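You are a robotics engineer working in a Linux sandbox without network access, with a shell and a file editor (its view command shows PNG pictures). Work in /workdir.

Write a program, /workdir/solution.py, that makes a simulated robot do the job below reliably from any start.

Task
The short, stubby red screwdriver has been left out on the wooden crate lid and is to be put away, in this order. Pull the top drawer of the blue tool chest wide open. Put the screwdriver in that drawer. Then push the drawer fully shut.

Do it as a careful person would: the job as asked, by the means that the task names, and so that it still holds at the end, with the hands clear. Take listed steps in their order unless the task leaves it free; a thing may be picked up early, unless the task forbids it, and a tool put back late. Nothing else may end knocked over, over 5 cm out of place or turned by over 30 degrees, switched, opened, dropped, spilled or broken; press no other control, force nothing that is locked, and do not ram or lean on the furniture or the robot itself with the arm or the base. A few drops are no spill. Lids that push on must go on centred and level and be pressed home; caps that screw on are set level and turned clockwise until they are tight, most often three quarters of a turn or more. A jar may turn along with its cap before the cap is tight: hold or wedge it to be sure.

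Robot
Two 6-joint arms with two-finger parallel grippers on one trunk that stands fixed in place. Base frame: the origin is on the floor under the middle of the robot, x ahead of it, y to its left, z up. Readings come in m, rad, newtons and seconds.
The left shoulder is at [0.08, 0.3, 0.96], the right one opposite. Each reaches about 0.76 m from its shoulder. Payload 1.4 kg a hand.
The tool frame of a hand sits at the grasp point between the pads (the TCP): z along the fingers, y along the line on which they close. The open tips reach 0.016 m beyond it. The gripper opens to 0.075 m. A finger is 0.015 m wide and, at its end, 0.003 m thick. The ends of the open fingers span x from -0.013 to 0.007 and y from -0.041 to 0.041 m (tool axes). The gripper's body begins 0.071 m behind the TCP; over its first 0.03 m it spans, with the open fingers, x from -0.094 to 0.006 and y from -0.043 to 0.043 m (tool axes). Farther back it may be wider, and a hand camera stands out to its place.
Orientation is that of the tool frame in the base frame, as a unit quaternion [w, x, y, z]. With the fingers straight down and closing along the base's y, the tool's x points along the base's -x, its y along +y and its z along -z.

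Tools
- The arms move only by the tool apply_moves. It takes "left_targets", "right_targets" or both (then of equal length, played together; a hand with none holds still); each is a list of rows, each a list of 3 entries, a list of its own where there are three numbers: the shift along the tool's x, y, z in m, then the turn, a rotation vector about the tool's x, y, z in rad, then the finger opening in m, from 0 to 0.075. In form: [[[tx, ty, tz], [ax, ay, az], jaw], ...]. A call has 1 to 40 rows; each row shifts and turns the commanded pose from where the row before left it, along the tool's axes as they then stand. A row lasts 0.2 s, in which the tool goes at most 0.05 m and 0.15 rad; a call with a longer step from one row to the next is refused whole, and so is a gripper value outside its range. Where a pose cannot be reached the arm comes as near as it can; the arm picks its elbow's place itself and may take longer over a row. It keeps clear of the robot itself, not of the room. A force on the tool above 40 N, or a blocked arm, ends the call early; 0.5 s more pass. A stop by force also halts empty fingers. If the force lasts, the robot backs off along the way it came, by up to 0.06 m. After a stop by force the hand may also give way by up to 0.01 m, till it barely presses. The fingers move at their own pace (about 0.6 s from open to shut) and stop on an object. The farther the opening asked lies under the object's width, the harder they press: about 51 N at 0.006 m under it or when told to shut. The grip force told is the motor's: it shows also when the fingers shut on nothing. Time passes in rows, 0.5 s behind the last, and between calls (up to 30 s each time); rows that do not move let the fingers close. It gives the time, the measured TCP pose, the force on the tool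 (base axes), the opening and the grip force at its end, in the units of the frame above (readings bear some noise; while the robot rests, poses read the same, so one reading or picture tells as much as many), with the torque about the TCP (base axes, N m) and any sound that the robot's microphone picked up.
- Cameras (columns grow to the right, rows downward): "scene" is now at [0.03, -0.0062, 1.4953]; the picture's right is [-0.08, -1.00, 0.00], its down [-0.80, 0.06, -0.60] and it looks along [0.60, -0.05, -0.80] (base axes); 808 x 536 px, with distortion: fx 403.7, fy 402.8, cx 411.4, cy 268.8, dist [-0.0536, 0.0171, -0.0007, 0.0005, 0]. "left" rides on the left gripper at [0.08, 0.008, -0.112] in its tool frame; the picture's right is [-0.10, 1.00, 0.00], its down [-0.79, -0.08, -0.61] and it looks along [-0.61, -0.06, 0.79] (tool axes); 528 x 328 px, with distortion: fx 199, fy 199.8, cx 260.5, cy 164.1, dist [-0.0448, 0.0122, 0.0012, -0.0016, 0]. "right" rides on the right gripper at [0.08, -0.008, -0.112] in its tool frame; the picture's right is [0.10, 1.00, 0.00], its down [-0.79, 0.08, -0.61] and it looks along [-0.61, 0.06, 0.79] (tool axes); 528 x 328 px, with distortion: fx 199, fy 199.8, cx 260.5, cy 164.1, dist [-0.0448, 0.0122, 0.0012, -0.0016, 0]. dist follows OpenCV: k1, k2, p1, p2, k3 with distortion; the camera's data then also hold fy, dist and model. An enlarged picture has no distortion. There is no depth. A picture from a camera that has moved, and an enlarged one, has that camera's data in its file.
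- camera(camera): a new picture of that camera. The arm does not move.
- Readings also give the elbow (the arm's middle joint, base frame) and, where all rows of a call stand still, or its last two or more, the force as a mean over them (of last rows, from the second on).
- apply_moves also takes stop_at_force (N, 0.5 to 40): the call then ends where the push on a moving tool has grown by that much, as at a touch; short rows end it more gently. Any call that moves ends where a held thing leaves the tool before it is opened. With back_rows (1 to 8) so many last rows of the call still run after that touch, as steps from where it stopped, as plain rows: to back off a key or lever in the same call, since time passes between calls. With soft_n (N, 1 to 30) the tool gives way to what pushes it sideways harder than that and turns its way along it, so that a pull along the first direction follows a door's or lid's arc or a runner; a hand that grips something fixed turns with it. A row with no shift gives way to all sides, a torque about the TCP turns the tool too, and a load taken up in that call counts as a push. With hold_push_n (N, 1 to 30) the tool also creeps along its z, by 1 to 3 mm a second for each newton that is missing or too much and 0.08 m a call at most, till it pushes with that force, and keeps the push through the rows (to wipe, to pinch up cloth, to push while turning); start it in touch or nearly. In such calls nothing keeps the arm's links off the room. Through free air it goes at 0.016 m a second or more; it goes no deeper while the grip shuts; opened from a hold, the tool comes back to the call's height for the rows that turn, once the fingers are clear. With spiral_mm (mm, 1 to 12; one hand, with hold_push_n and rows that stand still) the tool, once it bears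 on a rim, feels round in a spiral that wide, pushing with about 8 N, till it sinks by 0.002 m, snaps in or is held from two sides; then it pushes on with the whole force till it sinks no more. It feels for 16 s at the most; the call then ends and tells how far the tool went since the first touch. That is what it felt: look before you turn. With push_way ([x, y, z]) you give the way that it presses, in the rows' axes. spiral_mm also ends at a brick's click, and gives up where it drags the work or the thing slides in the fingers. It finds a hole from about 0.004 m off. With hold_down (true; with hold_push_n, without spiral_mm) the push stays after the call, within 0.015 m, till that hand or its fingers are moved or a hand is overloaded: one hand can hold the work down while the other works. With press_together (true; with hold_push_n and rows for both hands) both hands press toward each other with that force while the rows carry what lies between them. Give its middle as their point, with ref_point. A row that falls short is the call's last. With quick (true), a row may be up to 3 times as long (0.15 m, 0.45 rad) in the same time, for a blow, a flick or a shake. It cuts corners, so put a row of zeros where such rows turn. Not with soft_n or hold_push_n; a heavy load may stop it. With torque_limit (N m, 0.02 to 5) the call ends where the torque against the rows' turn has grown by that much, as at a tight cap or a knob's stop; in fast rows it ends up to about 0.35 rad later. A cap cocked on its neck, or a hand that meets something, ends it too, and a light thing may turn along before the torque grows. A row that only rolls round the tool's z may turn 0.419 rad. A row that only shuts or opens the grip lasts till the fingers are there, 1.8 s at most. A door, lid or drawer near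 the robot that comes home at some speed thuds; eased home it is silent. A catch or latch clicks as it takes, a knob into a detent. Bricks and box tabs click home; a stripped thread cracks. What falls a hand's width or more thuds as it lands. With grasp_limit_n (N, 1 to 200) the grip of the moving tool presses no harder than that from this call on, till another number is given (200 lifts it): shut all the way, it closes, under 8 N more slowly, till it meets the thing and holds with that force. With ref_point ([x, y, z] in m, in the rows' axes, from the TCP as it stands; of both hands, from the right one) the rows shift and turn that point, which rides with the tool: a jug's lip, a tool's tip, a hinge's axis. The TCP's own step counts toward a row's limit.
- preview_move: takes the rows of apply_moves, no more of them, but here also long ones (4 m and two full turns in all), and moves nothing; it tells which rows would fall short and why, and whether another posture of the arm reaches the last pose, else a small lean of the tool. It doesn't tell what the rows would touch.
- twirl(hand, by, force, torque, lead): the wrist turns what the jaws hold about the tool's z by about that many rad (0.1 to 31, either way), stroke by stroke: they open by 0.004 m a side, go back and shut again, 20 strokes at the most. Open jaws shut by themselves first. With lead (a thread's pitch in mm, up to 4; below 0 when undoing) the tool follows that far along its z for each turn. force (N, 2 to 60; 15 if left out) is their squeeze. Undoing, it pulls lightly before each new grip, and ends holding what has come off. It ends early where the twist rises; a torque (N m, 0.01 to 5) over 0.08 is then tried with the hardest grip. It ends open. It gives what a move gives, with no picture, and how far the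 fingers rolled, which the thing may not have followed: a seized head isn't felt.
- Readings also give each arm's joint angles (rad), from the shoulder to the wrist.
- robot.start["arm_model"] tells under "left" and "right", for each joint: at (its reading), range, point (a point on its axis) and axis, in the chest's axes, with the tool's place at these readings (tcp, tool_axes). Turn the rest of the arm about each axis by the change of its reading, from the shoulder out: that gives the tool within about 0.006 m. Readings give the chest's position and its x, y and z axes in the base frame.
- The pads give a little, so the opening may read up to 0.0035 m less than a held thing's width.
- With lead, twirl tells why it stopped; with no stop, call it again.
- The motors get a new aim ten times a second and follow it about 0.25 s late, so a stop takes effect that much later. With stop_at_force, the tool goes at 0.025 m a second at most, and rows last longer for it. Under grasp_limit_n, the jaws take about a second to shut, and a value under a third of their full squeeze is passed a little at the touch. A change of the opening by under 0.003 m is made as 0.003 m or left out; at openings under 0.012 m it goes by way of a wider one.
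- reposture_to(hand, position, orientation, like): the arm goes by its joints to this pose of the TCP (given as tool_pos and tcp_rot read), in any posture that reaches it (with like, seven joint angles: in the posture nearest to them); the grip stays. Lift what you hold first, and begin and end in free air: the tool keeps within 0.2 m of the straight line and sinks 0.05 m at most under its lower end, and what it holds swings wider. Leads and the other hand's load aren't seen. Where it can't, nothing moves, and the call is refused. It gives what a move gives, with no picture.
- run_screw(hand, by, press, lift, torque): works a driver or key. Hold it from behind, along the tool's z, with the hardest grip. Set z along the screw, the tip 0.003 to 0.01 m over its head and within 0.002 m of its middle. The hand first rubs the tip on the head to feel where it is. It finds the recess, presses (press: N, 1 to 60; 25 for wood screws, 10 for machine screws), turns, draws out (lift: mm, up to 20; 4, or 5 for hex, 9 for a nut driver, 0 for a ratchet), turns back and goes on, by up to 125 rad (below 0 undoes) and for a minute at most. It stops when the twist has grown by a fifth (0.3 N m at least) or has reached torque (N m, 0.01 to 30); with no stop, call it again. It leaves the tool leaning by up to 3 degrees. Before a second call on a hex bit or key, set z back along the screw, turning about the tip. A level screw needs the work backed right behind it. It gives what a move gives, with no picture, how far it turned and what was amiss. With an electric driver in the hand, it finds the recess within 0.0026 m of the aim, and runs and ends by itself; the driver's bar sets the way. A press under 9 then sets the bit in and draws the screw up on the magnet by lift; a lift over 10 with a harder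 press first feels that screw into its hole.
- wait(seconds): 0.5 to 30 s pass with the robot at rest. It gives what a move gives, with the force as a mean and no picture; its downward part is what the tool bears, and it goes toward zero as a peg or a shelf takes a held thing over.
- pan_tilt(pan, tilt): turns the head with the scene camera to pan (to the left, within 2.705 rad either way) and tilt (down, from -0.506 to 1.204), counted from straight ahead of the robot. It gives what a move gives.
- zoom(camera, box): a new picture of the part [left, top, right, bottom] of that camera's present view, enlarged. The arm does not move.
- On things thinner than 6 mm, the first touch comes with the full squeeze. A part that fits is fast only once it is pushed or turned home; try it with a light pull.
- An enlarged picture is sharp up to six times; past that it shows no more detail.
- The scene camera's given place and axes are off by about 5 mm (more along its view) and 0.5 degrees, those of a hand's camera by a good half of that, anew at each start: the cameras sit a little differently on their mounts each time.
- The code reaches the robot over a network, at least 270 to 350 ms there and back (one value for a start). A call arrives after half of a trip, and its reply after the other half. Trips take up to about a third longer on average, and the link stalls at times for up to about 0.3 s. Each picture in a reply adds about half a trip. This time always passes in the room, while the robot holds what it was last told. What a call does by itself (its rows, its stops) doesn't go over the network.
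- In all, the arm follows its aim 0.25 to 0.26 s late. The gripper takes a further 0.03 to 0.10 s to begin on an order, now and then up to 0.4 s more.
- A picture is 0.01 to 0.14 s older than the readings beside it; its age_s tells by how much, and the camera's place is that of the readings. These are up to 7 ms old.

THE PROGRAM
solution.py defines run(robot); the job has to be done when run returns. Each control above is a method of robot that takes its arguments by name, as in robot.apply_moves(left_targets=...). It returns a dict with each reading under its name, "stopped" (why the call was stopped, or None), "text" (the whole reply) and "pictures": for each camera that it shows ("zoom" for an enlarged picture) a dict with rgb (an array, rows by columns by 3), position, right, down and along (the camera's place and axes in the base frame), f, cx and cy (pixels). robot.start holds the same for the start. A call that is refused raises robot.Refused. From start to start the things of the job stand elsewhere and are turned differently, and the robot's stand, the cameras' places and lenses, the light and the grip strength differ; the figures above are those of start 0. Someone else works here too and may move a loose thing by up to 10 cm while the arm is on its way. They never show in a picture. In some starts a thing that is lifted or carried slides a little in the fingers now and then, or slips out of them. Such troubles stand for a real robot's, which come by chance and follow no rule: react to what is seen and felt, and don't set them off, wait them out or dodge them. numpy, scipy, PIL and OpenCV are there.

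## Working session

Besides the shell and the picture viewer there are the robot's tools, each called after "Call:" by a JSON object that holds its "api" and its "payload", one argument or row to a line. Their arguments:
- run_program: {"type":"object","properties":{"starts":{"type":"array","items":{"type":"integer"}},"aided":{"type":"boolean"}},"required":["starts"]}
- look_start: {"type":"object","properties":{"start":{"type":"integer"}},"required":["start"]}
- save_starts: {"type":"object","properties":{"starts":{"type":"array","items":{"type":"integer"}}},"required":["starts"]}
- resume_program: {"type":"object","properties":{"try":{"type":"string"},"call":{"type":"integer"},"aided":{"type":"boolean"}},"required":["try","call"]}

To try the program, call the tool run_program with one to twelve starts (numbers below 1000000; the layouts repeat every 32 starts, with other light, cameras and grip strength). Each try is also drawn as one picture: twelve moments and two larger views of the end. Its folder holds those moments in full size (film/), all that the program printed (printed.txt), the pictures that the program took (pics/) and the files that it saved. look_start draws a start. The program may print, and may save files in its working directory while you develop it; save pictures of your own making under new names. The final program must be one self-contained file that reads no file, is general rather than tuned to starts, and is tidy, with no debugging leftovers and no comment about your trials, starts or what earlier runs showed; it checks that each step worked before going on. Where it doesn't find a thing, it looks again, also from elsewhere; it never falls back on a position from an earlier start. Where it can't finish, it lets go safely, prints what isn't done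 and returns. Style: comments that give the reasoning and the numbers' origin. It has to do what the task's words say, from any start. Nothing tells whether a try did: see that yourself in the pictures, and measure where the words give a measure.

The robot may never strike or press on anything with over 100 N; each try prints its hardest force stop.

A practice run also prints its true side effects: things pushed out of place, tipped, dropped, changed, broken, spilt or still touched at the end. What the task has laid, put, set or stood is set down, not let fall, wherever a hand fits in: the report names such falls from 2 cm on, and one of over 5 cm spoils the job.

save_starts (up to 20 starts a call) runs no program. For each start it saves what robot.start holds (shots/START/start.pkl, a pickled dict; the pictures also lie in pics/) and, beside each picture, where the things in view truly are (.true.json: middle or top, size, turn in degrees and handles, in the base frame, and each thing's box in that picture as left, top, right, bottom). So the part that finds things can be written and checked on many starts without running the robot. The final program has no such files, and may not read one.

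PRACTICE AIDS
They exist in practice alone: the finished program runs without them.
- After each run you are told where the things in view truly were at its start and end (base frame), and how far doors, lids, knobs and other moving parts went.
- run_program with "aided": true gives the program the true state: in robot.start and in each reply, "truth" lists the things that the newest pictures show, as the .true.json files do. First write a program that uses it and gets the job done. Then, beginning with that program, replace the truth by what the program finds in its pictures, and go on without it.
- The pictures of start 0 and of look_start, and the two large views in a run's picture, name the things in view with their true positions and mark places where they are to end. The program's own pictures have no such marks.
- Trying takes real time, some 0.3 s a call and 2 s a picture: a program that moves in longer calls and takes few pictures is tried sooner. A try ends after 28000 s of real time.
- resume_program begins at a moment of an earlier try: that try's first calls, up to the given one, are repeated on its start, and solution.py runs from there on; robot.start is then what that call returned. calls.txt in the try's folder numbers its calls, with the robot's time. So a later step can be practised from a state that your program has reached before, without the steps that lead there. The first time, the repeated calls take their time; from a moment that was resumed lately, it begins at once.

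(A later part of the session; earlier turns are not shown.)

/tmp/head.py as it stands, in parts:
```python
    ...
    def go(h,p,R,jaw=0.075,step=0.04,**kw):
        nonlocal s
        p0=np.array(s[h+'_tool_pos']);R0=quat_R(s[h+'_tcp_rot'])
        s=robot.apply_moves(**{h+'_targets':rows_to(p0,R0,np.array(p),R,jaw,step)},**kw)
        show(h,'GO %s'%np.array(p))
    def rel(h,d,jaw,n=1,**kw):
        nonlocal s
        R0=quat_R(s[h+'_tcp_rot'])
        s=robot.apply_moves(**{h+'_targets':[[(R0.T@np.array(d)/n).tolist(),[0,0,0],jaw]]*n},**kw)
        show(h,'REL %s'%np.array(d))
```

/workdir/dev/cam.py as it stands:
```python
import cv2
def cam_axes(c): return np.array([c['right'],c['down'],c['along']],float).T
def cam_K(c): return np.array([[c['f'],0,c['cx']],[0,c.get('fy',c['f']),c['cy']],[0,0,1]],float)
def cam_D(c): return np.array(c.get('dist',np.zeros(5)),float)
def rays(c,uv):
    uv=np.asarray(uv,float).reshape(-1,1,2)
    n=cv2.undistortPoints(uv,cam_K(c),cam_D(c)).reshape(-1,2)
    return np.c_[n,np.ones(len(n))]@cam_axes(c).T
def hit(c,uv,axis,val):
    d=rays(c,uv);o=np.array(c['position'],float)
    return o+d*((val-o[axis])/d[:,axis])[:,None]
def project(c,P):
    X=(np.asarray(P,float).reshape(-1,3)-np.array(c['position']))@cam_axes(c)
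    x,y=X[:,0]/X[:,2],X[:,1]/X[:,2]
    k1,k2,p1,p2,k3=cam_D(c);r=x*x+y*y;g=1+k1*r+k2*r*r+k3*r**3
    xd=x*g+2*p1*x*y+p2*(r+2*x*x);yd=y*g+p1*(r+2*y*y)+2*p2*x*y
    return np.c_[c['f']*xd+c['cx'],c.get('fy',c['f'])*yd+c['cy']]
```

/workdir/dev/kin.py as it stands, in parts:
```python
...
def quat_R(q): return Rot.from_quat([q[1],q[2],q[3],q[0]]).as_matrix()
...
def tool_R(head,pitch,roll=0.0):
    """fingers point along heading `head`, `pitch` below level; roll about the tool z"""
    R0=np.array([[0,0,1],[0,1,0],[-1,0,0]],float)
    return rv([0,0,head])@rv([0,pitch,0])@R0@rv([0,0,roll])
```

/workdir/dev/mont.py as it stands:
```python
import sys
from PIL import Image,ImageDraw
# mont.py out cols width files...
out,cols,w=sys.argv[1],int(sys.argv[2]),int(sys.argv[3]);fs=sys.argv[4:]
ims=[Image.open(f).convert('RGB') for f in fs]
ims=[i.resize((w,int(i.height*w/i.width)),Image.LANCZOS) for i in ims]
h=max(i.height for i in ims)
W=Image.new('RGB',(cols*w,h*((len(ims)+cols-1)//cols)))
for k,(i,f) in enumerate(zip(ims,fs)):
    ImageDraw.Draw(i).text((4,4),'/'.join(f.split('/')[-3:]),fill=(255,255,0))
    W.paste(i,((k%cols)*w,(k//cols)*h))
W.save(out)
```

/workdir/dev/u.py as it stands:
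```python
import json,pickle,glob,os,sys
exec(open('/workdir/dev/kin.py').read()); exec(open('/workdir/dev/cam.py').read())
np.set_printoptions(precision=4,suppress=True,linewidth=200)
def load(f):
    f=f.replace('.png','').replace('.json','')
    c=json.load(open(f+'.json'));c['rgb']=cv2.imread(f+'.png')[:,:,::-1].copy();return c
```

View /workdir/pics/a.png

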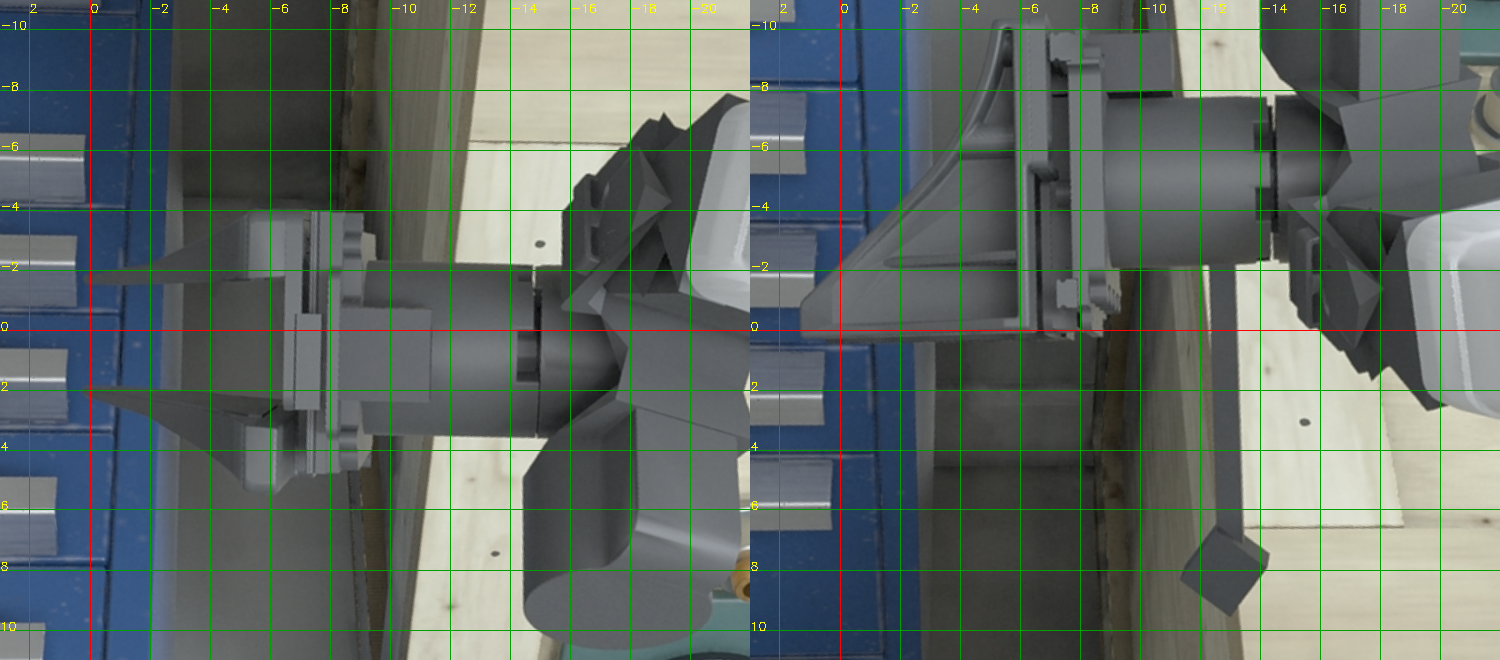

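```bash
cd /workdir; cat > dev/p10_geom.py <<'EOF'
# ---------------------------------------------------------------- geometry

UP = np.array([0.0, 0.0, 1.0])


def unit(v):
    v = np.asarray(v, float)
    return v / np.linalg.norm(v)


def turn(axis, angle):
    return Rotation.from_rotvec(unit(axis) * angle).as_matrix()


def level(heading):
    """The level unit vector with this heading."""
    return np.array([np.cos(heading), np.sin(heading), 0.0])


def wrap(angle):
    return (angle + np.pi) % (2 * np.pi) - np.pi


def angle_between(R0, R1):
    return np.linalg.norm(Rotation.from_matrix(R0.T @ R1).as_rotvec())


def aim(heading, pitch, roll=0.0):
    """Tool axes with the fingers along a heading, pitched below level and rolled.

    With no roll the jaws close level and the camera hangs below the hand.
    """
    ahead = np.array([[0, 0, 1], [0, 1, 0], [-1, 0, 0]], float)
    return turn(UP, heading) @ turn([0, 1, 0], pitch) @ ahead @ turn(UP, roll)


class Kinematics:
    """One arm: a yaw joint, three parallel pitch joints, a wrist swing and a roll."""

    def __init__(self, start, hand):
        model = start["arm_model"][hand]
        self.used = [i for i, a in enumerate(model["axis"]) if np.linalg.norm(a) > 0.5]
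        origin, axes = np.array(start["chest position"]), np.array(start["chest axes"]).T
        self.at = np.array(model["at"])[self.used]
        self.range = np.array(model["range"])[self.used]
        self.points = np.array(model["point"])[self.used] @ axes.T + origin
        self.axes = np.array([unit(model["axis"][i]) for i in self.used]) @ axes.T
        self.tcp = axes @ np.array(model["tcp"]) + origin
        self.tool = Rotation.from_matrix(axes @ np.array(model["tool_axes"]).T).as_matrix()
        # The link lengths are read off a posture that lies flat in the x-z plane.
        self.flat = np.array([0.0, *self.at[1:4], np.pi / 2, 0.0])
        p, R, points, axes = self.chain(self.flat)
        self.base, shoulder, elbow, wrist = points[:4]
        centre = points[5] + axes[5] * ((points[4] - points[5]) @ axes[5])
        self.centre_in_tool = R.T @ (centre - p)
        self.shoulder = shoulder - self.base
        links = np.array([elbow - shoulder, wrist - elbow, R[:, 2] * ((centre - wrist) @ R[:, 2])])
        self.lengths = np.linalg.norm(links, axis=1)
        self.slopes = np.arctan2(-links[:, 2], links[:, 0])
        self.signs = np.sign([axes[0][2], axes[4] @ R[:, 0], axes[5] @ R[:, 2]])

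    def chain(self, q):
        R, shift, points, axes = np.eye(3), np.zeros(3), [], []
        for point, axis, change in zip(self.points, self.axes, q - self.at):
            points.append(R @ point + shift)
            axes.append(R @ axis)
            step = turn(axis, change)
            shift = shift + R @ (point - step @ point)
            R = R @ step
        return R @ self.tcp + shift, R @ self.tool, np.array(points), np.array(axes)

    def forward(self, q):
        return self.chain(q)[:2]

    def inverse(self, p, R):
        """Joint angles (elbow up) for a pose, and the room left to the nearest limit.

        The room is in rad; 1 cm of unused arm's length counts as 0.1 rad.
        """
        centre = p + R @ self.centre_in_tool - self.base
        heading = np.arctan2(centre[1], centre[0])
        out = level(heading)
        side = np.array([-out[1], out[0], 0.0])
        swing = np.arcsin(np.clip(R[:, 2] @ side, -1, 1))
        slope = np.arctan2(-R[2, 2], R[:, 2] @ out)
        upper, fore, last = self.lengths
        x = centre @ out - self.shoulder[0] - last * np.cos(slope)
        z = centre[2] - self.shoulder[2] + last * np.sin(slope)
        span = np.hypot(x, z)
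        bend = np.arccos(np.clip((span**2 - upper**2 - fore**2) / (2 * upper * fore), -1, 1))
        first = np.arctan2(-z, x) - np.arctan2(fore * np.sin(bend), upper + fore * np.cos(bend))
        hinge = -np.sin(slope) * out - np.cos(slope) * UP
        roll = np.arctan2(-(R[:, 1] @ hinge), R[:, 0] @ hinge)
        changes = np.array([first, first + bend, slope]) - self.slopes
        q = self.flat + [self.signs[0] * heading, changes[0], changes[1] - changes[0],
                         wrap(changes[2] - changes[1]), -self.signs[1] * swing,
                         self.signs[2] * roll]
        room = min((q - self.range[:, 0]).min(), (self.range[:, 1] - q).min(),
                   10 * (upper + fore - span))
        return q, room
EOF
cat > dev/t4.py <<'EOF'
import numpy as np,pickle
from scipy.spatial.transform import Rotation
exec(open('/workdir/dev/p10_geom.py').read())
np.set_printoptions(precision=3,suppress=True,linewidth=200)
st=pickle.load(open('/workdir/shots/0/start.pkl','rb'))
for h in('left','right'):
    K=Kinematics(st,h);print(K.lengths,K.centre_in_tool,K.shoulder,K.signs)
    rng=np.random.default_rng(0);E=[]
    for i in range(200):
        q=np.array([rng.uniform(-1,1),rng.uniform(0,1.2),rng.uniform(.6,2),rng.uniform(-1,1),rng.uniform(.5,2.6),rng.uniform(-2,2)])
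        p,R=K.forward(q);q2,room=K.inverse(p,R);p2,R2=K.forward(q2)
        E.append([np.linalg.norm(p-p2),angle_between(R,R2),abs(q-q2).max()])
    print(np.median(E,0),np.max(E,0))
for x in (0.42,0.37,0.32):
  for y in (-0.1,-0.15,-0.2,-0.3,-0.4,-0.45,-0.5):
    o=[]
    for hd in (-40,-25,0,25,40):
      b=' --'
      for pt in range(0,50,2):
        if K.inverse(np.array([x,y,0.912]),aim(np.radians(hd),np.radians(pt),np.pi/2))[1]>0.08: b='%3d'%pt;break
      o.append(b)
    print(x,y,*o)
for y in (-0.1,-0.15,-0.2,-0.3,-0.4,-0.45,-0.5):
    print(y,[round(K.inverse(np.array([0.812,y,0.912]),aim(np.radians(hd),np.radians(8),np.pi/2))[1],2) for hd in (-15,-8,0,8,15)])
EOF
python3 dev/t4.py
```

```text
[0.264 0.252 0.074] [-0.044  0.    -0.166] [ 0.02  -0.     0.041] [-1. -1. -1.]
[0. 0. 0.] [0.    0.    0.001]
[0.264 0.252 0.074] [-0.044 -0.    -0.166] [0.02  0.    0.041] [1. 1. 1.]
[0. 0. 0.] [0.    0.    0.001]
0.42 -0.1  --   4  10  10   8
0.42 -0.15  --   6  12  12   8
0.42 -0.2   4   8  12  12   8
0.42 -0.3   8  14  14   8   4
0.42 -0.4  12  14  10   4   2
0.42 -0.45  12  12   8   2   8
0.42 -0.5  12  10   4   0   8
0.37 -0.1  --   2  10  14  12
0.37 -0.15  --   4  20  20  12
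0.37 -0.2  --  10  28  20  10
0.37 -0.3  --  30  28  10   4
0.37 -0.4  26  28  12   4   8
0.37 -0.45  24  18   8   2   6
0.37 -0.5  14  12   6   6  12
0.32 -0.1  --  --  16  28  24
0.32 -0.15  --  --  --  32  26
0.32 -0.2  --  --  36  32  22
0.32 -0.3  --  36  36  20   4
0.32 -0.4  36  34  20   2   4
0.32 -0.45  32  28   8   8  10
0.32 -0.5  26  14   6   8  18
-0.1 [np.float64(-0.06), np.float64(-0.01), np.float64(0.01), np.float64(-0.01), np.float64(-0.06)]
-0.15 [np.float64(0.08), np.float64(0.12), np.float64(0.12), np.float64(0.08), np.float64(0.01)]
-0.2 [np.float64(0.19), np.float64(0.21), np.float64(0.19), np.float64(0.13), np.float64(0.05)]
-0.3 [np.float64(0.28), np.float64(0.26), np.float64(0.2), np.float64(0.1), np.float64(-0.01)]
-0.4 [np.float64(0.19), np.float64(0.14), np.float64(0.04), np.float64(-0.09), np.float64(-0.23)]
-0.45 [np.float64(0.09), np.float64(0.02), np.float64(-0.09), np.float64(-0.24), np.float64(-0.4)]
-0.5 [np.float64(-0.06), np.float64(-0.14), np.float64(-0.27), np.float64(-0.43), np.float64(-0.59)]
```

```bash
cd /workdir; cat > dev/p20_shape.py <<'EOF'
def hand_outline(gap):
    """Points on the hand's outline in the tool frame, at most 1 cm apart.

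    The fingers' ends, the body and the camera's place are from the data sheet; the
    rest is measured on enlarged side views of the hand.
    """
    edges = []
    # x, z and thickness at the corners of a finger, which is a three-cornered plate
    corners = [(0.007, -0.066, 0.025), (0.007, -0.045, 0.025), (0.007, 0.016, 0.003),
               (-0.010, 0.016, 0.003), (-0.060, -0.037, 0.020), (-0.097, -0.048, 0.025),
               (-0.097, -0.066, 0.025)]
    for s in (-1, 1):
        edges.append([(x, s * (gap / 2 + thick), z) for x, z, thick in corners])
    for z in (-0.066, -0.090):  # the slide that carries the fingers
        edges.append([(0.006, -0.045, z), (0.006, 0.045, z), (-0.097, 0.045, z),
                      (-0.097, -0.045, z), (0.006, -0.045, z)])
    ring = np.linspace(0, 2 * np.pi, 9)
    for z, r in ((-0.11, 0.032), (-0.13, 0.032), (-0.15, 0.045), (-0.18, 0.06), (-0.22, 0.06)):
        edges.append([(-0.044 + r * np.cos(a), r * np.sin(a), z) for a in ring])  # motor, wrist
    for y in (-0.018, 0.018):  # the camera and its stalk
        edges.append([(0.0, y / 2, -0.120), (0.070, y, -0.120), (0.085, y, -0.107),
                      (0.100, y, -0.122), (0.085, y, -0.137)])
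    points = []
    for edge in edges:
        edge = np.array(edge)
        for a, b in zip(edge[:-1], edge[1:]):
            points.append(np.linspace(a, b, int(np.linalg.norm(b - a) / 0.01) + 2))
    return np.vstack(points)


def across(heading, lean, tilt):
    """Tool axes for jaws that close across a rod lying along the heading.

    From fingers straight down, `lean` swings them toward the heading (the camera
    then sinks) and `tilt` rolls the hand about the rod.
    """
    return turn(level(heading), tilt) @ aim(heading, np.pi / 2 - lean)
EOF
cat > dev/t5.py <<'EOF'
import numpy as np,pickle,time
from scipy.spatial.transform import Rotation
exec(open('/workdir/dev/p10_geom.py').read());exec(open('/workdir/dev/p20_shape.py').read())
np.set_printoptions(precision=3,suppress=True,linewidth=200)
st=pickle.load(open('/workdir/shots/0/start.pkl','rb'))
K=Kinematics(st,'left');H=hand_outline(0.05);print(len(H))
r=np.radians
for (x0,y0) in ((0.475,-0.06),(0.475,0.04),(0.475,0.09)):
  for lean in (-10,0,10,20,30,40):
    o=[]
    for tilt in (0,10,20,30,40):
      best=(-1,)
      for sg in (1,-1):
       for hd in range(-180,180,15):
        R=across(r(hd),r(lean),sg*r(tilt));P=H@R.T
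        for dx in np.arange(0.03,0.17,0.015):
          for dy in np.arange(0.03,0.17,0.015):
            p=np.array([x0+dx,y0-dy,0.872])
            if K.inverse(p,R)[1]<0.08: continue
            Q=P+p
            c=min(np.maximum(Q[:,2]-0.928,Q[:,0]-x0).min(),np.maximum(Q[:,2]-0.915,y0-Q[:,1]).min())
            if c>best[0]:best=(c,sg,hd,dx,dy)
      o.append('%5.1f %s'%(best[0]*100,np.round(best[1:],2).tolist()))
    print(y0,lean,' | '.join(o))
EOF
time python3 dev/t5.py
cat > dev/t6.py <<'EOF'
exec(open('/workdir/dev/u.py').read())
c=load('/workdir/runs/005_start0/pics/048_zoom')
print('lip left end',hit(c,[[1079-808,498],[1086-808,527]],1,-0.062))
print('front top corner',hit(c,[[1029-808,457]],1,-0.036))
print('side wall top',hit(c,[[1045-808,448],[1038-808,451],[950-808,150]],2,0.915+0.012))
print('floor corners',hit(c,[[963-808,176],[1524-808,57]],2,0.852+0.012))
EOF
python3 dev/t6.py
```

```text
396
-0.06 -10 -100.0 [] | -100.0 [] |  -3.3 [-1.0, 75.0, 0.03, 0.06] |  -2.7 [1.0, -150.0, 0.1, 0.03] |  -1.1 [-1.0, 75.0, 0.08, 0.12]
-0.06 0 -100.0 [] | -100.0 [] |  -3.1 [-1.0, 75.0, 0.03, 0.03] |  -2.8 [-1.0, 45.0, 0.03, 0.08] |  -1.6 [1.0, -120.0, 0.1, 0.04]
-0.06 10 -100.0 [] | -100.0 [] |  -3.5 [1.0, -135.0, 0.03, 0.03] |  -1.9 [-1.0, 15.0, 0.03, 0.06] |  -0.8 [1.0, -105.0, 0.1, 0.03]
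-0.06 20 -100.0 [] | -100.0 [] |  -2.4 [-1.0, 15.0, 0.03, 0.03] |  -0.6 [-1.0, 0.0, 0.03, 0.08] |   0.0 [1.0, -90.0, 0.1, 0.04]
-0.06 30 -100.0 [] |  -2.1 [-1.0, 0.0, 0.03, 0.03] |  -0.7 [1.0, -90.0, 0.06, 0.04] |  -0.9 [1.0, -90.0, 0.08, 0.04] |  -1.6 [1.0, -120.0, 0.1, 0.06]
-0.06 40  -1.6 [1.0, -75.0, 0.04, 0.03] |  -1.9 [1.0, -105.0, 0.03, 0.03] |  -2.3 [1.0, -105.0, 0.04, 0.03] |  -2.2 [1.0, -75.0, 0.06, 0.12] |  -2.0 [-1.0, 0.0, 0.14, 0.06]
0.04 -10  -3.5 [1.0, -150.0, 0.03, 0.03] |  -2.1 [-1.0, 75.0, 0.03, 0.1] |  -0.6 [-1.0, 75.0, 0.06, 0.12] |   1.2 [-1.0, 75.0, 0.09, 0.15] |   2.7 [1.0, -150.0, 0.16, 0.1]
0.04 0 -100.0 [] |  -1.9 [-1.0, 75.0, 0.04, 0.04] |  -0.9 [-1.0, 75.0, 0.06, 0.1] |   0.7 [-1.0, 75.0, 0.09, 0.14] |   2.7 [1.0, -105.0, 0.15, 0.06]
0.04 10 -100.0 [] |  -1.6 [-1.0, 30.0, 0.03, 0.04] |   0.3 [1.0, -90.0, 0.08, 0.03] |   1.3 [1.0, -90.0, 0.1, 0.04] |   1.5 [1.0, -135.0, 0.15, 0.1]
0.04 20  -0.6 [1.0, -15.0, 0.03, 0.04] |   0.2 [-1.0, 0.0, 0.04, 0.06] |   1.3 [1.0, -90.0, 0.09, 0.04] |   1.0 [1.0, -105.0, 0.12, 0.08] |   1.0 [-1.0, 75.0, 0.12, 0.1]
0.04 30   0.1 [1.0, -75.0, 0.06, 0.04] |   0.3 [1.0, -90.0, 0.08, 0.04] |  -0.1 [1.0, -75.0, 0.08, 0.12] |   0.2 [1.0, -90.0, 0.09, 0.15] |   0.8 [1.0, -90.0, 0.12, 0.16]
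0.04 40  -1.4 [1.0, -75.0, 0.04, 0.14] |  -0.8 [1.0, -75.0, 0.06, 0.15] |   0.6 [1.0, -90.0, 0.08, 0.16] |   1.3 [1.0, -75.0, 0.1, 0.16] |   1.7 [1.0, -75.0, 0.14, 0.16]
0.09 -10  -1.6 [1.0, 75.0, 0.03, 0.06] |  -1.1 [-1.0, 75.0, 0.04, 0.12] |   0.9 [-1.0, 75.0, 0.08, 0.14] |   2.7 [-1.0, 75.0, 0.1, 0.16] |   3.5 [-1.0, 75.0, 0.15, 0.16]
0.09 0  -1.7 [1.0, 75.0, 0.03, 0.04] |  -0.9 [-1.0, 75.0, 0.06, 0.08] |   0.6 [-1.0, 75.0, 0.08, 0.12] |   3.6 [1.0, -90.0, 0.12, 0.04] |   3.3 [-1.0, 75.0, 0.15, 0.16]
0.09 10 -100.0 [] |   0.2 [-1.0, 0.0, 0.03, 0.06] |   2.4 [1.0, -90.0, 0.1, 0.04] |   2.6 [1.0, -90.0, 0.12, 0.06] |   3.0 [-1.0, 75.0, 0.15, 0.14]
0.09 20   1.0 [1.0, 0.0, 0.04, 0.06] |   1.2 [1.0, -90.0, 0.08, 0.04] |   1.8 [1.0, -90.0, 0.1, 0.06] |   1.4 [1.0, -75.0, 0.1, 0.12] |   2.7 [-1.0, 75.0, 0.14, 0.14]
0.09 30   0.7 [1.0, -90.0, 0.06, 0.04] |   0.4 [1.0, -75.0, 0.08, 0.12] |   1.1 [1.0, -75.0, 0.09, 0.15] |   1.7 [1.0, -90.0, 0.12, 0.16] |   2.6 [1.0, -75.0, 0.14, 0.16]
0.09 40  -0.1 [1.0, -75.0, 0.06, 0.16] |   1.2 [1.0, -75.0, 0.09, 0.16] |   1.4 [1.0, -60.0, 0.12, 0.16] |   2.3 [1.0, -60.0, 0.14, 0.16] |   2.3 [-1.0, 45.0, 0.16, 0.14]
lip left end [[ 0.4191 -0.062   0.9546]
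 [ 0.4111 -0.062   0.9338]]
front top corner [[ 0.3229 -0.036   1.1293]]
side wall top [[ 0.4862 -0.0523  0.927 ]
 [ 0.4853 -0.0473  0.927 ]
 [ 0.8347 -0.0488  0.927 ]]
floor corners [[ 0.8788 -0.0557  0.864 ]
 [ 0.8749 -0.6552  0.864 ]]
real	0m17.948s
user	0m18.028s
sys	0m0.080s
```

```bash
cd /workdir; cat runs/005_start0/calls.txt | tail -9 | tr '\n' ';'; cat > /tmp/b2.py <<'EOF'
    s=robot.wait(seconds=0.5)
    c=robot.camera(camera='scene')['pictures']['scene']
    u,v=project(c,[0.47,-0.06,0.91])[0]
    robot.zoom(camera='scene',box=[int(u-50),int(v-50),int(u+85),int(v+40)])
    go('left',[0.42,0.2,0.97],tool_R(-0.3,np.radians(60)),0.0)
    go('left',[0.50,0.02,0.95],tool_R(-1.2,np.radians(25)),0.0)
    robot.camera(camera='left')
    Rp=tool_R(-0.75,np.radians(55))
    for P in ([0.50,-0.045,0.96],[0.455,-0.09,0.96]):
        go('left',[P[0],P[1],0.97],Rp,0.0)
        go('left',P,Rp,0.0)
        rel('left',[0,0,-0.05],0.0,n=10,stop_at_force=8)
        print('tip',np.array(s['left_tool_pos'])+quat_R(s['left_tcp_rot'])@[0.005,0,0.016])
        robot.zoom(camera='scene',box=[int(u-50),int(v-50),int(u+85),int(v+40)])
        rel('left',[0,0,0.04],0.0,n=2)
EOF
cat dev/kin.py dev/cam.py /tmp/head.py /tmp/b2.py > solution.py
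```

```text
32 39.5 s apply_moves;33 41.3 s apply_moves;34 42.6 s apply_moves;35 42.9 s camera;36 45.7 s apply_moves;37 46.1 s camera;38 47.7 s pan_tilt;39 48.1 s camera;40 48.6 s zoom;
```

Call:
{"api": "resume_program", "payload": {
  "try": "005_start0",
  "call": 38
}}

```text
start 0: the program ran to its end; ended at 67 s after 16 calls; force stops 0; side effects: tool chest drawer6 is still touched; picture: runs/007_start0/film.png
truly, at the start (base frame, m): top tool chest drawer middle [0.961, -0.36, 0.872], slid to 0.0 (shut 0.0, open 0.375); stubby screwdriver middle [0.67, 0.364, 0.816], turned -82.0 degrees; adjustable spanner middle [0.64, 0.639, 0.808], turned -65.0 degrees; steel parts dish middle [0.78, 0.509, 0.821], turned -90.0 degrees
truly, at the end (base frame, m): top tool chest drawer middle [0.586, -0.36, 0.872], slid to 0.375 (shut 0.0, open 0.375); stubby screwdriver middle [0.67, 0.364, 0.816], turned -82.0 degrees; top tool chest drawer inside top [0.676, -0.36, 0.852], turned -90.0 degrees
truly, parts that move: top tool chest drawer slides from 0 (shut) to 375 (open) mm: 0 at the start, 0 to 375 on the way, 375 at the end; second tool chest drawer slides from 0 (shut) to 375 (open) mm: 0 at the start, 0 to 0 on the way, 0 at the end; third tool chest drawer slides from 0 (shut) to 375 (open) mm: 0 at the start, 0 to 0 on the way, 0 at the end
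GO [0.42 0.2  0.97] t 52.0 [0.4198, 0.2, 0.9686] z [ 0.4674 -0.1456 -0.872 ] F [1.8, 0.5, -0.4] gap 0.0 36.8 q [0.265, 0.087, 0.0, 1.815, 0.728, 1.552, -0.024] None []
GO [0.5  0.02 0.95] t 55.0 [0.4979, 0.0237, 0.9535] z [ 0.3409 -0.841  -0.4201] F [-9.9, 1.9, -0.5] gap 0.0 36.9 q [0.377, 0.403, 0.0, 1.806, -0.045, 0.855, -0.424] None []
GO [ 0.5   -0.045  0.97 ] t 57.6 [0.4993, -0.0489, 0.9723] z [ 0.4207 -0.4064 -0.8111] F [-10.6, 7.7, -4.2] gap 0.0 37.3 q [0.658, 0.799, 0.0, 0.817, 0.904, 1.506, -0.089] None []
GO [ 0.5   -0.045  0.96 ] t 58.7 [0.5005, -0.0471, 0.9656] z [ 0.4181 -0.3978 -0.8167] F [5.8, -3.9, 3.2] gap 0.0 37.1 q [0.656, 0.803, 0.0, 0.834, 0.89, 1.513, -0.08] None []
REL [ 0.    0.   -0.05] t 60.1 [0.4996, -0.0455, 0.9609] z [ 0.415  -0.3893 -0.8223] F [-4.5, 4.5, -1.7] gap 0.0 37.5 q [0.656, 0.803, 0.0, 0.848, 0.888, 1.515, -0.077] stopped in row 3 (left hand): the force on the tool changed by as much as was asked; the commanded pose now lies on the row's line, as far along as the tool got ["stopped in row 3 (left hand): the force on the tool changed by as much as was asked; the commanded pose now lies on the row's line, as far along as the tool got"]
tip [ 0.5032 -0.0489  0.9449]
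REL [0.   0.   0.04] t 61.9 [0.5031, -0.0461, 1.0071] z [ 0.433  -0.3963 -0.8096] F [-6.3, 5.4, -3.4] gap 0.0 37.7 q [0.653, 0.895, 0.0, 0.496, 1.122, 1.518, -0.075] None []
GO [ 0.455 -0.09   0.97 ] t 63.1 [0.4503, -0.0853, 0.9485] z [ 0.3732 -0.352  -0.8584] F [7.3, -7.1, 3.0] gap 0.0 37.2 q [0.78, 0.822, 0.0, 0.84, 0.941, 1.583, 0.026] None []
GO [ 0.455 -0.09   0.96 ] t 64.2 [0.4564, -0.0917, 0.9674] z [ 0.4316 -0.404  -0.8066] F [-0.8, 1.1, -1.5] gap 0.0 37.5 q [0.782, 0.757, 0.0, 0.913, 0.841, 1.587, 0.028] None []
REL [ 0.    0.   -0.05] t 65.4 [0.457, -0.093, 0.965] z [ 0.4351 -0.4083 -0.8025] F [5.2, -5.4, 2.3] gap 0.0 37.9 q [0.784, 0.752, 0.0, 0.934, 0.817, 1.588, 0.028] stopped in row 2 (left hand): the force on the tool changed by as much as was asked; the commanded pose now lies on the row's line, as far along as the tool got ["stopped in row 2 (left hand): the force on the tool changed by as much as was asked; the commanded pose now lies on the row's line, as far along as the tool got"]
tip [ 0.461  -0.0968  0.9492]
REL [0.   0.   0.04] t 67.1 [0.458, -0.0932, 1.0156] z [ 0.4555 -0.4289 -0.7801] F [-7.1, 7.2, -3.8] gap 0.0 37.2 q [0.784, 0.775, 0.0, 0.705, 0.984, 1.588, 0.026] None []
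```

```bash
cd /workdir; d=runs/007_start0/pics; ls $d | grep png | tr '\n' ' '; z=($(ls $d/*zoom.png)); python3 dev/mont.py pics/a.png 2 808 ${z[0]} $(ls $d/*left.png | tail -1) ${z[1]} ${z[2]}
```

```text
050_scene.png 051_zoom.png 055_left.png 060_zoom.png 066_zoom.png 
```

View /workdir/pics/a.png

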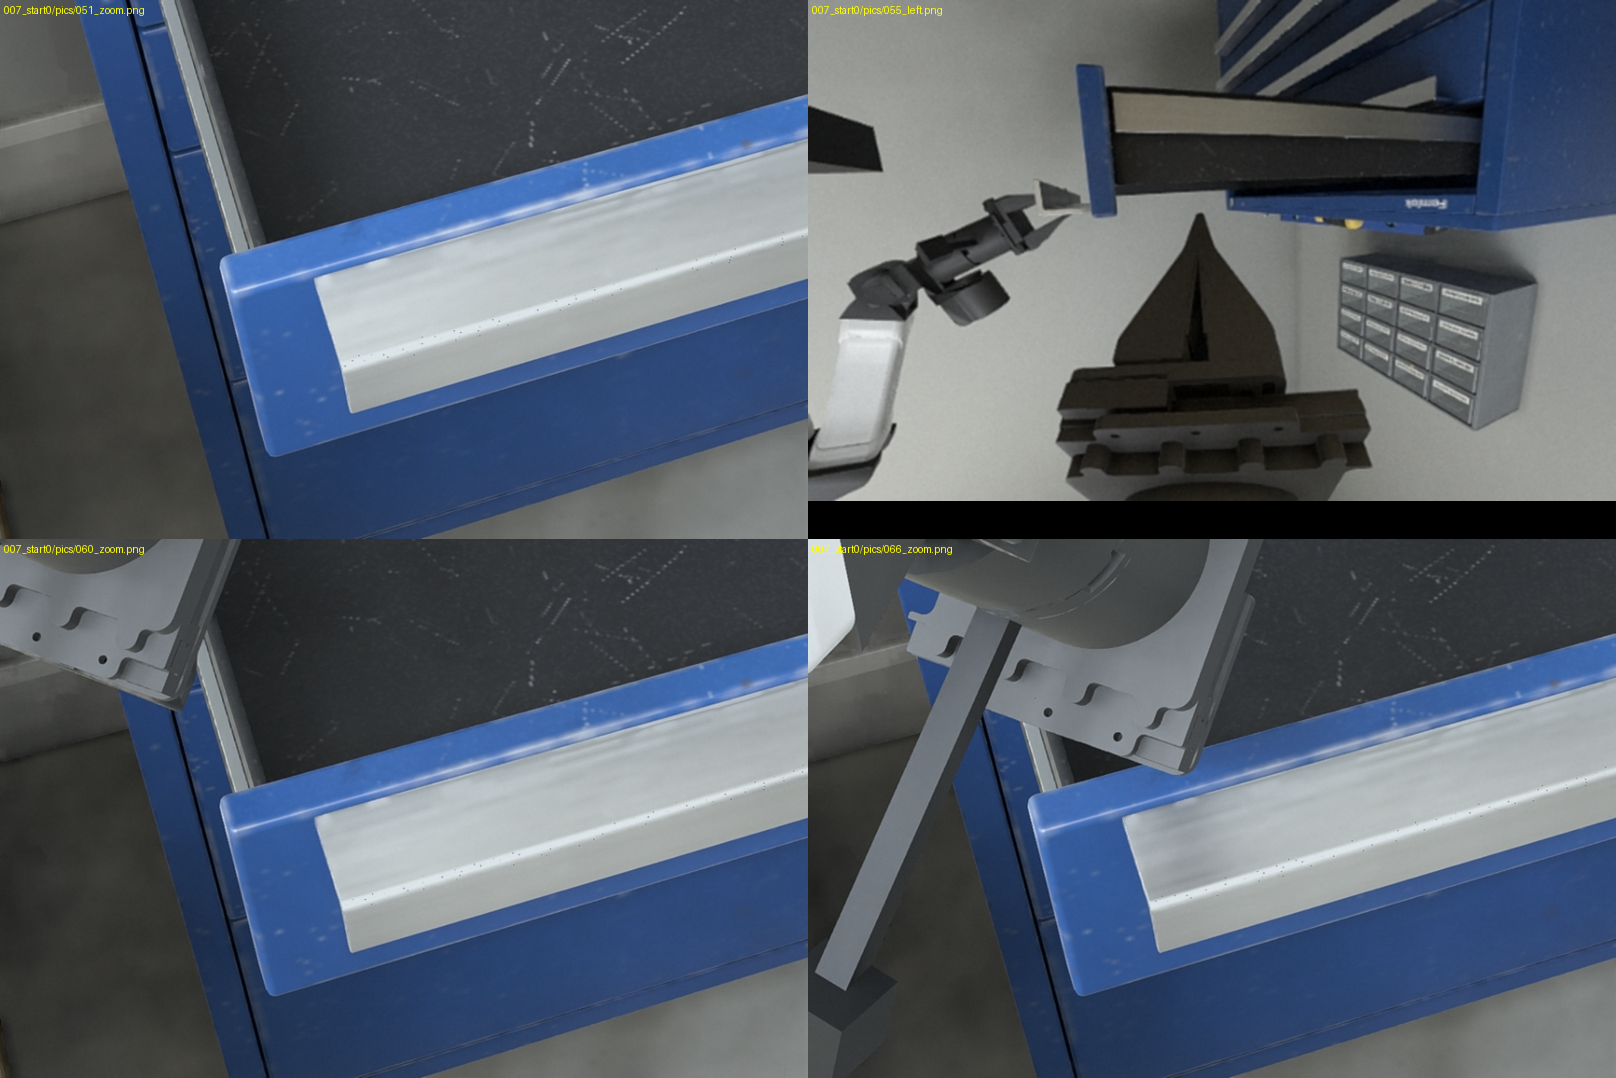

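```bash
cd /workdir; cat > dev/t5.py <<'EOF'
import numpy as np,pickle,time
from scipy.spatial.transform import Rotation
from scipy.optimize import minimize
exec(open('/workdir/dev/p10_geom.py').read());exec(open('/workdir/dev/p20_shape.py').read())
np.set_printoptions(precision=3,suppress=True,linewidth=200)
st=pickle.load(open('/workdir/shots/0/start.pkl','rb'))
K=Kinematics(st,'left');H=hand_outline(0.044)
r=np.radians
rng=np.random.default_rng(0)
def ev(v,lean,x0,y0,dip=0):
    hd,tilt,dx,dy=v
    R=across(hd,lean+dip,tilt);P=H@R.T
    p=np.array([x0+dx/10,y0-dy/10,0.852-P[:,2].min()])
    p[2]=max(p[2],0.869)
    Q=P+p
    a=np.maximum(Q[:,2]-0.928,Q[:,0]-x0);b=np.maximum(Q[:,2]-0.916,y0-Q[:,1])
    return min(a.min(),b.min()),K.inverse(p,R)[1],p,H[a.argmin()],H[b.argmin()]
for (x0,y0) in ((0.47,-0.056),(0.47,0.044)):
  for lean in (-20,-10,0,10,20,30,40,50):
    res=[]
    for k in range(24):
        def f(v):
            c,room,*_=ev(v,r(lean),x0,y0);return -c+0.5*max(0,0.06-room)+max(0,abs(v[1])-r(55))
        o=minimize(f,[rng.uniform(-3,1.5),rng.choice([-.7,.7]),rng.uniform(.4,1.2),rng.uniform(.4,1.2)],method='Nelder-Mead',options=dict(maxfev=400,initial_simplex=None))
        res.append((o.fun,o.x))
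    res.sort(key=lambda t:t[0]);v=res[0][1];c,room,p,ha,hb=ev(v,r(lean),x0,y0)
    print(y0,lean,'clear %.1f room %.2f'%(c*100,room),'hd %.0f tilt %.0f'%tuple(np.degrees(v[:2])),p,ha,hb)
EOF
time python3 dev/t5.py
```

```text
-0.056 -20 clear 0.7 room 0.06 hd 33 tilt -53 [ 0.508 -0.186  0.883] [ 0.006  0.045 -0.09 ] [-0.044  0.032 -0.13 ]
-0.056 -10 clear 1.3 room 0.06 hd 36 tilt -53 [ 0.532 -0.202  0.882] [ 0.085  0.018 -0.107] [-0.097  0.045 -0.09 ]
-0.056 0 clear 1.0 room 0.06 hd 68 tilt -49 [ 0.573 -0.192  0.881] [ 0.006  0.045 -0.09 ] [-0.097  0.045 -0.09 ]
-0.056 10 clear 1.4 room 0.06 hd -93 tilt 48 [ 0.596 -0.096  0.882] [-0.097 -0.045 -0.09 ] [ 0.006 -0.045 -0.09 ]
-0.056 20 clear 1.0 room 0.06 hd -87 tilt 38 [ 0.579 -0.099  0.881] [-0.06  -0.045 -0.09 ] [ 0.085 -0.018 -0.107]
-0.056 30 clear 0.3 room 0.06 hd -83 tilt 17 [ 0.538 -0.09   0.876] [ 0.007 -0.047 -0.066] [ 0.085 -0.018 -0.107]
-0.056 40 clear -0.6 room 0.06 hd 52 tilt -55 [ 0.598 -0.15   0.882] [ 0.085  0.018 -0.137] [-0.097  0.047 -0.048]
-0.056 50 clear 0.2 room 0.06 hd 3 tilt -40 [ 0.633 -0.143  0.88 ] [ 0.085  0.018 -0.137] [-0.079  0.044 -0.042]
0.044 -20 clear 3.8 room 0.06 hd 70 tilt -37 [ 0.585 -0.131  0.882] [-0.028  0.038 -0.15 ] [-0.076  0.032 -0.15 ]
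0.044 -10 clear 3.3 room 0.06 hd 83 tilt -32 [ 0.587 -0.108  0.88 ] [ 0.006  0.045 -0.09 ] [-0.097  0.045 -0.09 ]
0.044 0 clear 3.6 room 0.06 hd -94 tilt 37 [ 0.604 -0.005  0.88 ] [-0.097 -0.045 -0.09 ] [ 0.007 -0.047 -0.066]
0.044 10 clear 3.1 room 0.06 hd -94 tilt 32 [ 0.601 -0.015  0.88 ] [-0.097 -0.045 -0.09 ] [ 0.006 -0.045 -0.09 ]
0.044 20 clear 2.2 room 0.06 hd -90 tilt 21 [ 0.581 -0.007  0.877] [-0.06  -0.045 -0.09 ] [ 0.085 -0.018 -0.107]
0.044 30 clear 2.4 room 0.06 hd 70 tilt -46 [ 0.605 -0.069  0.882] [-0.021  0.023 -0.13 ] [-0.097  0.047 -0.048]
0.044 40 clear 2.7 room 0.06 hd -72 tilt 33 [ 0.593 -0.13   0.88 ] [-0.069 -0.045 -0.09 ] [ 0.1    0.018 -0.122]
0.044 50 clear 2.9 room 0.06 hd -90 tilt 29 [ 0.594 -0.145  0.878] [-0.097 -0.047 -0.066] [ 0.085  0.018 -0.137]
real	0m14.676s
user	0m14.653s
sys	0m0.080s
```

```bash
cd /workdir; cat > dev/t7.py <<'EOF'
import numpy as np,pickle,time,json
from scipy.spatial.transform import Rotation
exec(open('/workdir/dev/p10_geom.py').read());exec(open('/workdir/dev/p20_shape.py').read())
np.set_printoptions(precision=3,suppress=True,linewidth=220)
st=pickle.load(open('/workdir/shots/0/start.pkl','rb'))
K=Kinematics(st,'left');H=hand_outline(0.06);body=H[H[:,2]<-0.03]
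r=np.radians
def best(G,psi,skews=(0,)):
    b=None
    for flip in (0,np.pi):
      for sk in skews:
        for lean in range(-40,61,5):
          for tilt in range(-35,36,5):
            R=across(psi+flip+r(sk),r(lean),r(tilt))
            p=G-0.006*R[:,2]
            if K.inverse(p,R)[1]<0.07: continue
            cl=(body@R[2]+p[2]).min()-0.8
            if cl<0.008: continue
            c=abs(tilt)+0.3*abs(lean)+0.5*abs(sk)
            if b is None or c<b[0]: b=(c,lean,tilt,sk,cl)
    return b
for d in (0.5,0.55,0.6,0.63,0.66,0.69,0.72,0.75):
    o=[]
    for a in (0,15,30,45,60,75,90):
        b=best(np.array([0.06+d,0.3,0.8165]),r(a),(0,-15,15,-30,30))
        o.append('        --       ' if b is None else 'l%3d t%3d s%3d c%2d'%(b[1],b[2],b[3],b[4]*100))
    print(d,' | '.join(o))
for s in range(32):
    for t in json.load(open(f'/workdir/shots/{s}/pics/000_scene.true.json'))['things']:
        if 'stubby' in t['name']:
            h=np.array(t['handles'][0])[:2]-[0.06,0.3];print((s,round(np.linalg.norm(h),3),int(np.degrees(wrap(r(t['yaw'])-np.arctan2(h[1],h[0]))))),end=' ')
EOF
time python3 dev/t7.py | sed 's/np.float64//g'
```

```text
0.5 l 10 t  0 s  0 c 5 | l 10 t  0 s  0 c 5 | l 10 t  0 s  0 c 5 | l  5 t  0 s  0 c 5 | l  5 t  0 s  0 c 5 | l  0 t  0 s  0 c 5 | l  0 t  0 s  0 c 5
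0.55 l 20 t  0 s  0 c 5 | l 20 t  0 s  0 c 5 | l 20 t  0 s  0 c 5 | l 25 t  0 s  0 c 5 | l-10 t  0 s  0 c 4 | l -5 t  5 s  0 c 4 | l  0 t-10 s  0 c 4
0.6 l 30 t  0 s  0 c 4 | l 30 t  0 s  0 c 4 | l 35 t  0 s  0 c 4 | l 40 t  0 s  0 c 4 | l-25 t  5 s  0 c 1 | l-15 t 15 s  0 c 2 | l  0 t-20 s  0 c 3
0.63 l 40 t  0 s  0 c 4 | l 40 t  0 s  0 c 4 | l 40 t  0 s  0 c 4 | l 50 t  0 s  0 c 2 | l-20 t 15 s  0 c 1 | l  0 t 25 s  0 c 2 | l  0 t-30 s  0 c 2
0.66 l 45 t  0 s  0 c 3 | l 45 t  0 s  0 c 3 | l 50 t  0 s  0 c 2 | l 50 t  0 s-15 c 2 | l 50 t  0 s-30 c 2 | l  0 t 35 s  0 c 1 | l  0 t-35 s  0 c 1
0.69 l 55 t  0 s  0 c 0 | l 55 t  0 s  0 c 0 | l 55 t  0 s-15 c 0 | l 55 t  0 s-30 c 0 | l 45 t-30 s  0 c 1 | l 45 t-30 s-15 c 1 | l 45 t-30 s-30 c 1
0.72         --        |         --        |         --        |         --        |         --        |         --        |         --       
0.75         --        |         --        |         --        |         --        |         --        |         --        |         --       
(0, (0.613), -90) (1, (0.646), 5) (2, (0.638), -105) (3, (0.629), 129) (4, (0.653), -114) (5, (0.62), -164) (7, (0.601), -132) (8, (0.598), -131) (9, (0.653), 118) (10, (0.58), -75) (11, (0.65), 0) (12, (0.596), 65) (13, (0.614), 6) (14, (0.604), 93) (15, (0.6), 41) (16, (0.713), -164) (17, (0.633), 161) (19, (0.618), 35) (20, (0.662), -163) (21, (0.615), -46) (23, (0.628), -176) (24, (0.542), 85) (25, (0.569), -65) (27, (0.647), 74) (29, (0.631), 34) (30, (0.626), -156) (31, (0.562), 80) 
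real	0m21.844s
user	0m21.858s
sys	0m0.084s
```

```bash
cd /workdir; cat > dev/p00_head.py <<'EOF'
import cv2
import numpy as np
from scipy.optimize import least_squares, minimize
from scipy.spatial.transform import Rotation

EOF
cat > /tmp/b2.py <<'EOF'

def run(robot):
    import pickle
    s=robot.start;K=Kinematics(s,'left');log=[]
    def qR(q): return Rotation.from_quat([q[1],q[2],q[3],q[0]]).as_matrix()
    p=np.array(s['left_tool_pos']);R=qR(s['left_tcp_rot'])
    def go(p1,R1,tag,step=0.03,**kw):
        nonlocal p,R,s
        p1=np.array(p1,float);w=Rotation.from_matrix(R.T@R1).as_rotvec()
        n=int(max(1,np.ceil(np.linalg.norm(p1-p)/step),np.ceil(np.linalg.norm(w)/0.1)))
        rows=[];Rk=R
        for i in range(n):
            rows.append([(Rk.T@(p1-p)/n).tolist(),(w/n).tolist(),0.06]);Rk=Rk@Rotation.from_rotvec(w/n).as_matrix()
        s=robot.apply_moves(left_targets=rows,**kw);p,R=p1,R1
        log.append(dict(tag=tag,p=p,R=R,qc=K.inverse(p,R)[0],q=np.array(s['left_joint angles'])[K.used],pm=np.array(s['left_tool_pos']),Rm=qR(s['left_tcp_rot']),F=s['left_force'],text=s['text']))
    r=np.radians
    go(p,R,'zero')
    rng=np.random.default_rng(1)
    for i in range(24):
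        while True:
            P=[rng.uniform(0.38,0.66),rng.uniform(0.2,0.42),rng.uniform(0.9,0.96)];RR=aim(rng.uniform(-.5,.5),rng.uniform(0.7,1.4),rng.uniform(-1,1))
            if K.inverse(np.array(P),RR)[1]>0.15:break
        go(P,RR,'big')
        if i%3==0:
            for d in ([0,0,-.004],[0,0,-.004],[0,0,.004],[0,0,.004],[0,0,.004],[0,0,.004]): go(p+d,R,'small')
    RR=aim(0,r(80))
    go([0.48,0.3,0.88],RR,'above')
    go([0.48,0.3,0.835],RR,'press',step=0.01)
    for i in range(14): go(p+[0,0,-0.003],RR,'press')
    for i in range(14): go(p+[0,0,0.003],RR,'press')
    go([0.48,0.3,0.88],RR,'above')
    pickle.dump(log,open('log.pkl','wb'))
EOF
cat dev/p00_head.py dev/p10_geom.py /tmp/b2.py > solution.py
```

```text
(no output)
```

Call:
{"api": "run_program", "payload": {
  "starts": [0,1,2]
}}

```text
start 0: the program ran to its end; ended at 144 s after 104 calls; force stops 0; side effects: none; picture: runs/008_start0/film.png
truly, at the start (base frame, m): top tool chest drawer middle [0.961, -0.36, 0.872], slid to 0.0 (shut 0.0, open 0.375); stubby screwdriver middle [0.67, 0.364, 0.816], turned -82.0 degrees; adjustable spanner middle [0.64, 0.639, 0.808], turned -65.0 degrees; steel parts dish middle [0.78, 0.509, 0.821], turned -90.0 degrees
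truly, at the end (base frame, m): top tool chest drawer middle [0.961, -0.36, 0.872], slid to 0.0 (shut 0.0, open 0.375); steel parts dish middle [0.78, 0.509, 0.821], turned -90.0 degrees; adjustable spanner middle [0.64, 0.639, 0.808], turned -65.0 degrees; bronze bush middle [0.85, 0.3, 0.832], slid to 0.0 (shut 0.0, open 0.012); rod gland middle [0.85, 0.3, 0.815], turned -90.0 degrees
truly, parts that move: top tool chest drawer slides from 0 (shut) to 375 (open) mm: 0 at the start, 0 to 0 on the way, 0 at the end; bronze bush slides from 0 (shut) to 12 (open) mm: 0 at the start, 0 to 0 on the way, 0 at the end; press button slides from 0 (shut) to 6 (open) mm: -0 at the start, -0 to -0 on the way, -0 at the end; press ram slides from 0 (shut) to 60 (open) mm: -0 at the start, -0 to -0 on the way, -0 at the end

start 1: the program ran to its end; ended at 142 s after 104 calls; force stops 0; side effects: none; picture: runs/008_start1/film.png
truly, at the start (base frame, m): top tool chest drawer middle [0.961, -0.21, 0.872], slid to 0.0 (shut 0.0, open 0.375); stubby screwdriver middle [0.725, 0.391, 0.816], turned 13.0 degrees
truly, at the end (base frame, m): top tool chest drawer middle [0.961, -0.21, 0.872], slid to 0.0 (shut 0.0, open 0.375); stubby screwdriver middle [0.725, 0.391, 0.816], turned 13.0 degrees; bronze bush middle [0.85, 0.45, 0.832], slid to 0.0 (shut 0.0, open 0.012); rod gland middle [0.85, 0.45, 0.815], turned -90.0 degrees
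truly, parts that move: top tool chest drawer slides from 0 (shut) to 375 (open) mm: 0 at the start, 0 to 0 on the way, 0 at the end; bronze bush slides from 0 (shut) to 12 (open) mm: 0 at the start, 0 to 0 on the way, 0 at the end; press ram slides from 0 (shut) to 60 (open) mm: -0 at the start, -0 to -0 on the way, -0 at the end; press button slides from 0 (shut) to 6 (open) mm: -0 at the start, -0 to -0 on the way, -0 at the end

start 2: the program ran to its end; ended at 144 s after 104 calls; force stops 0; side effects: none; picture: runs/008_start2/film.png
truly, at the start (base frame, m): top tool chest drawer middle [0.961, -0.26, 0.872], slid to 0.0 (shut 0.0, open 0.375); stubby screwdriver middle [0.685, 0.384, 0.816], turned -96.0 degrees
truly, at the end (base frame, m): top tool chest drawer middle [0.961, -0.26, 0.872], slid to 0.0 (shut 0.0, open 0.375); bronze bush middle [0.85, 0.4, 0.832], slid to 0.0 (shut 0.0, open 0.012); rod gland middle [0.85, 0.4, 0.815], turned -90.0 degrees; steel parts dish middle [0.78, 0.604, 0.821], turned -90.0 degrees
truly, parts that move: top tool chest drawer slides from 0 (shut) to 375 (open) mm: 0 at the start, 0 to 0 on the way, 0 at the end; bronze bush slides from 0 (shut) to 12 (open) mm: 0 at the start, 0 to 0 on the way, 0 at the end; press ram slides from 0 (shut) to 60 (open) mm: -0 at the start, -0 to -0 on the way, -0 at the end; press button slides from 0 (shut) to 6 (open) mm: -0 at the start, -0 to -0 on the way, -0 at the end
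```

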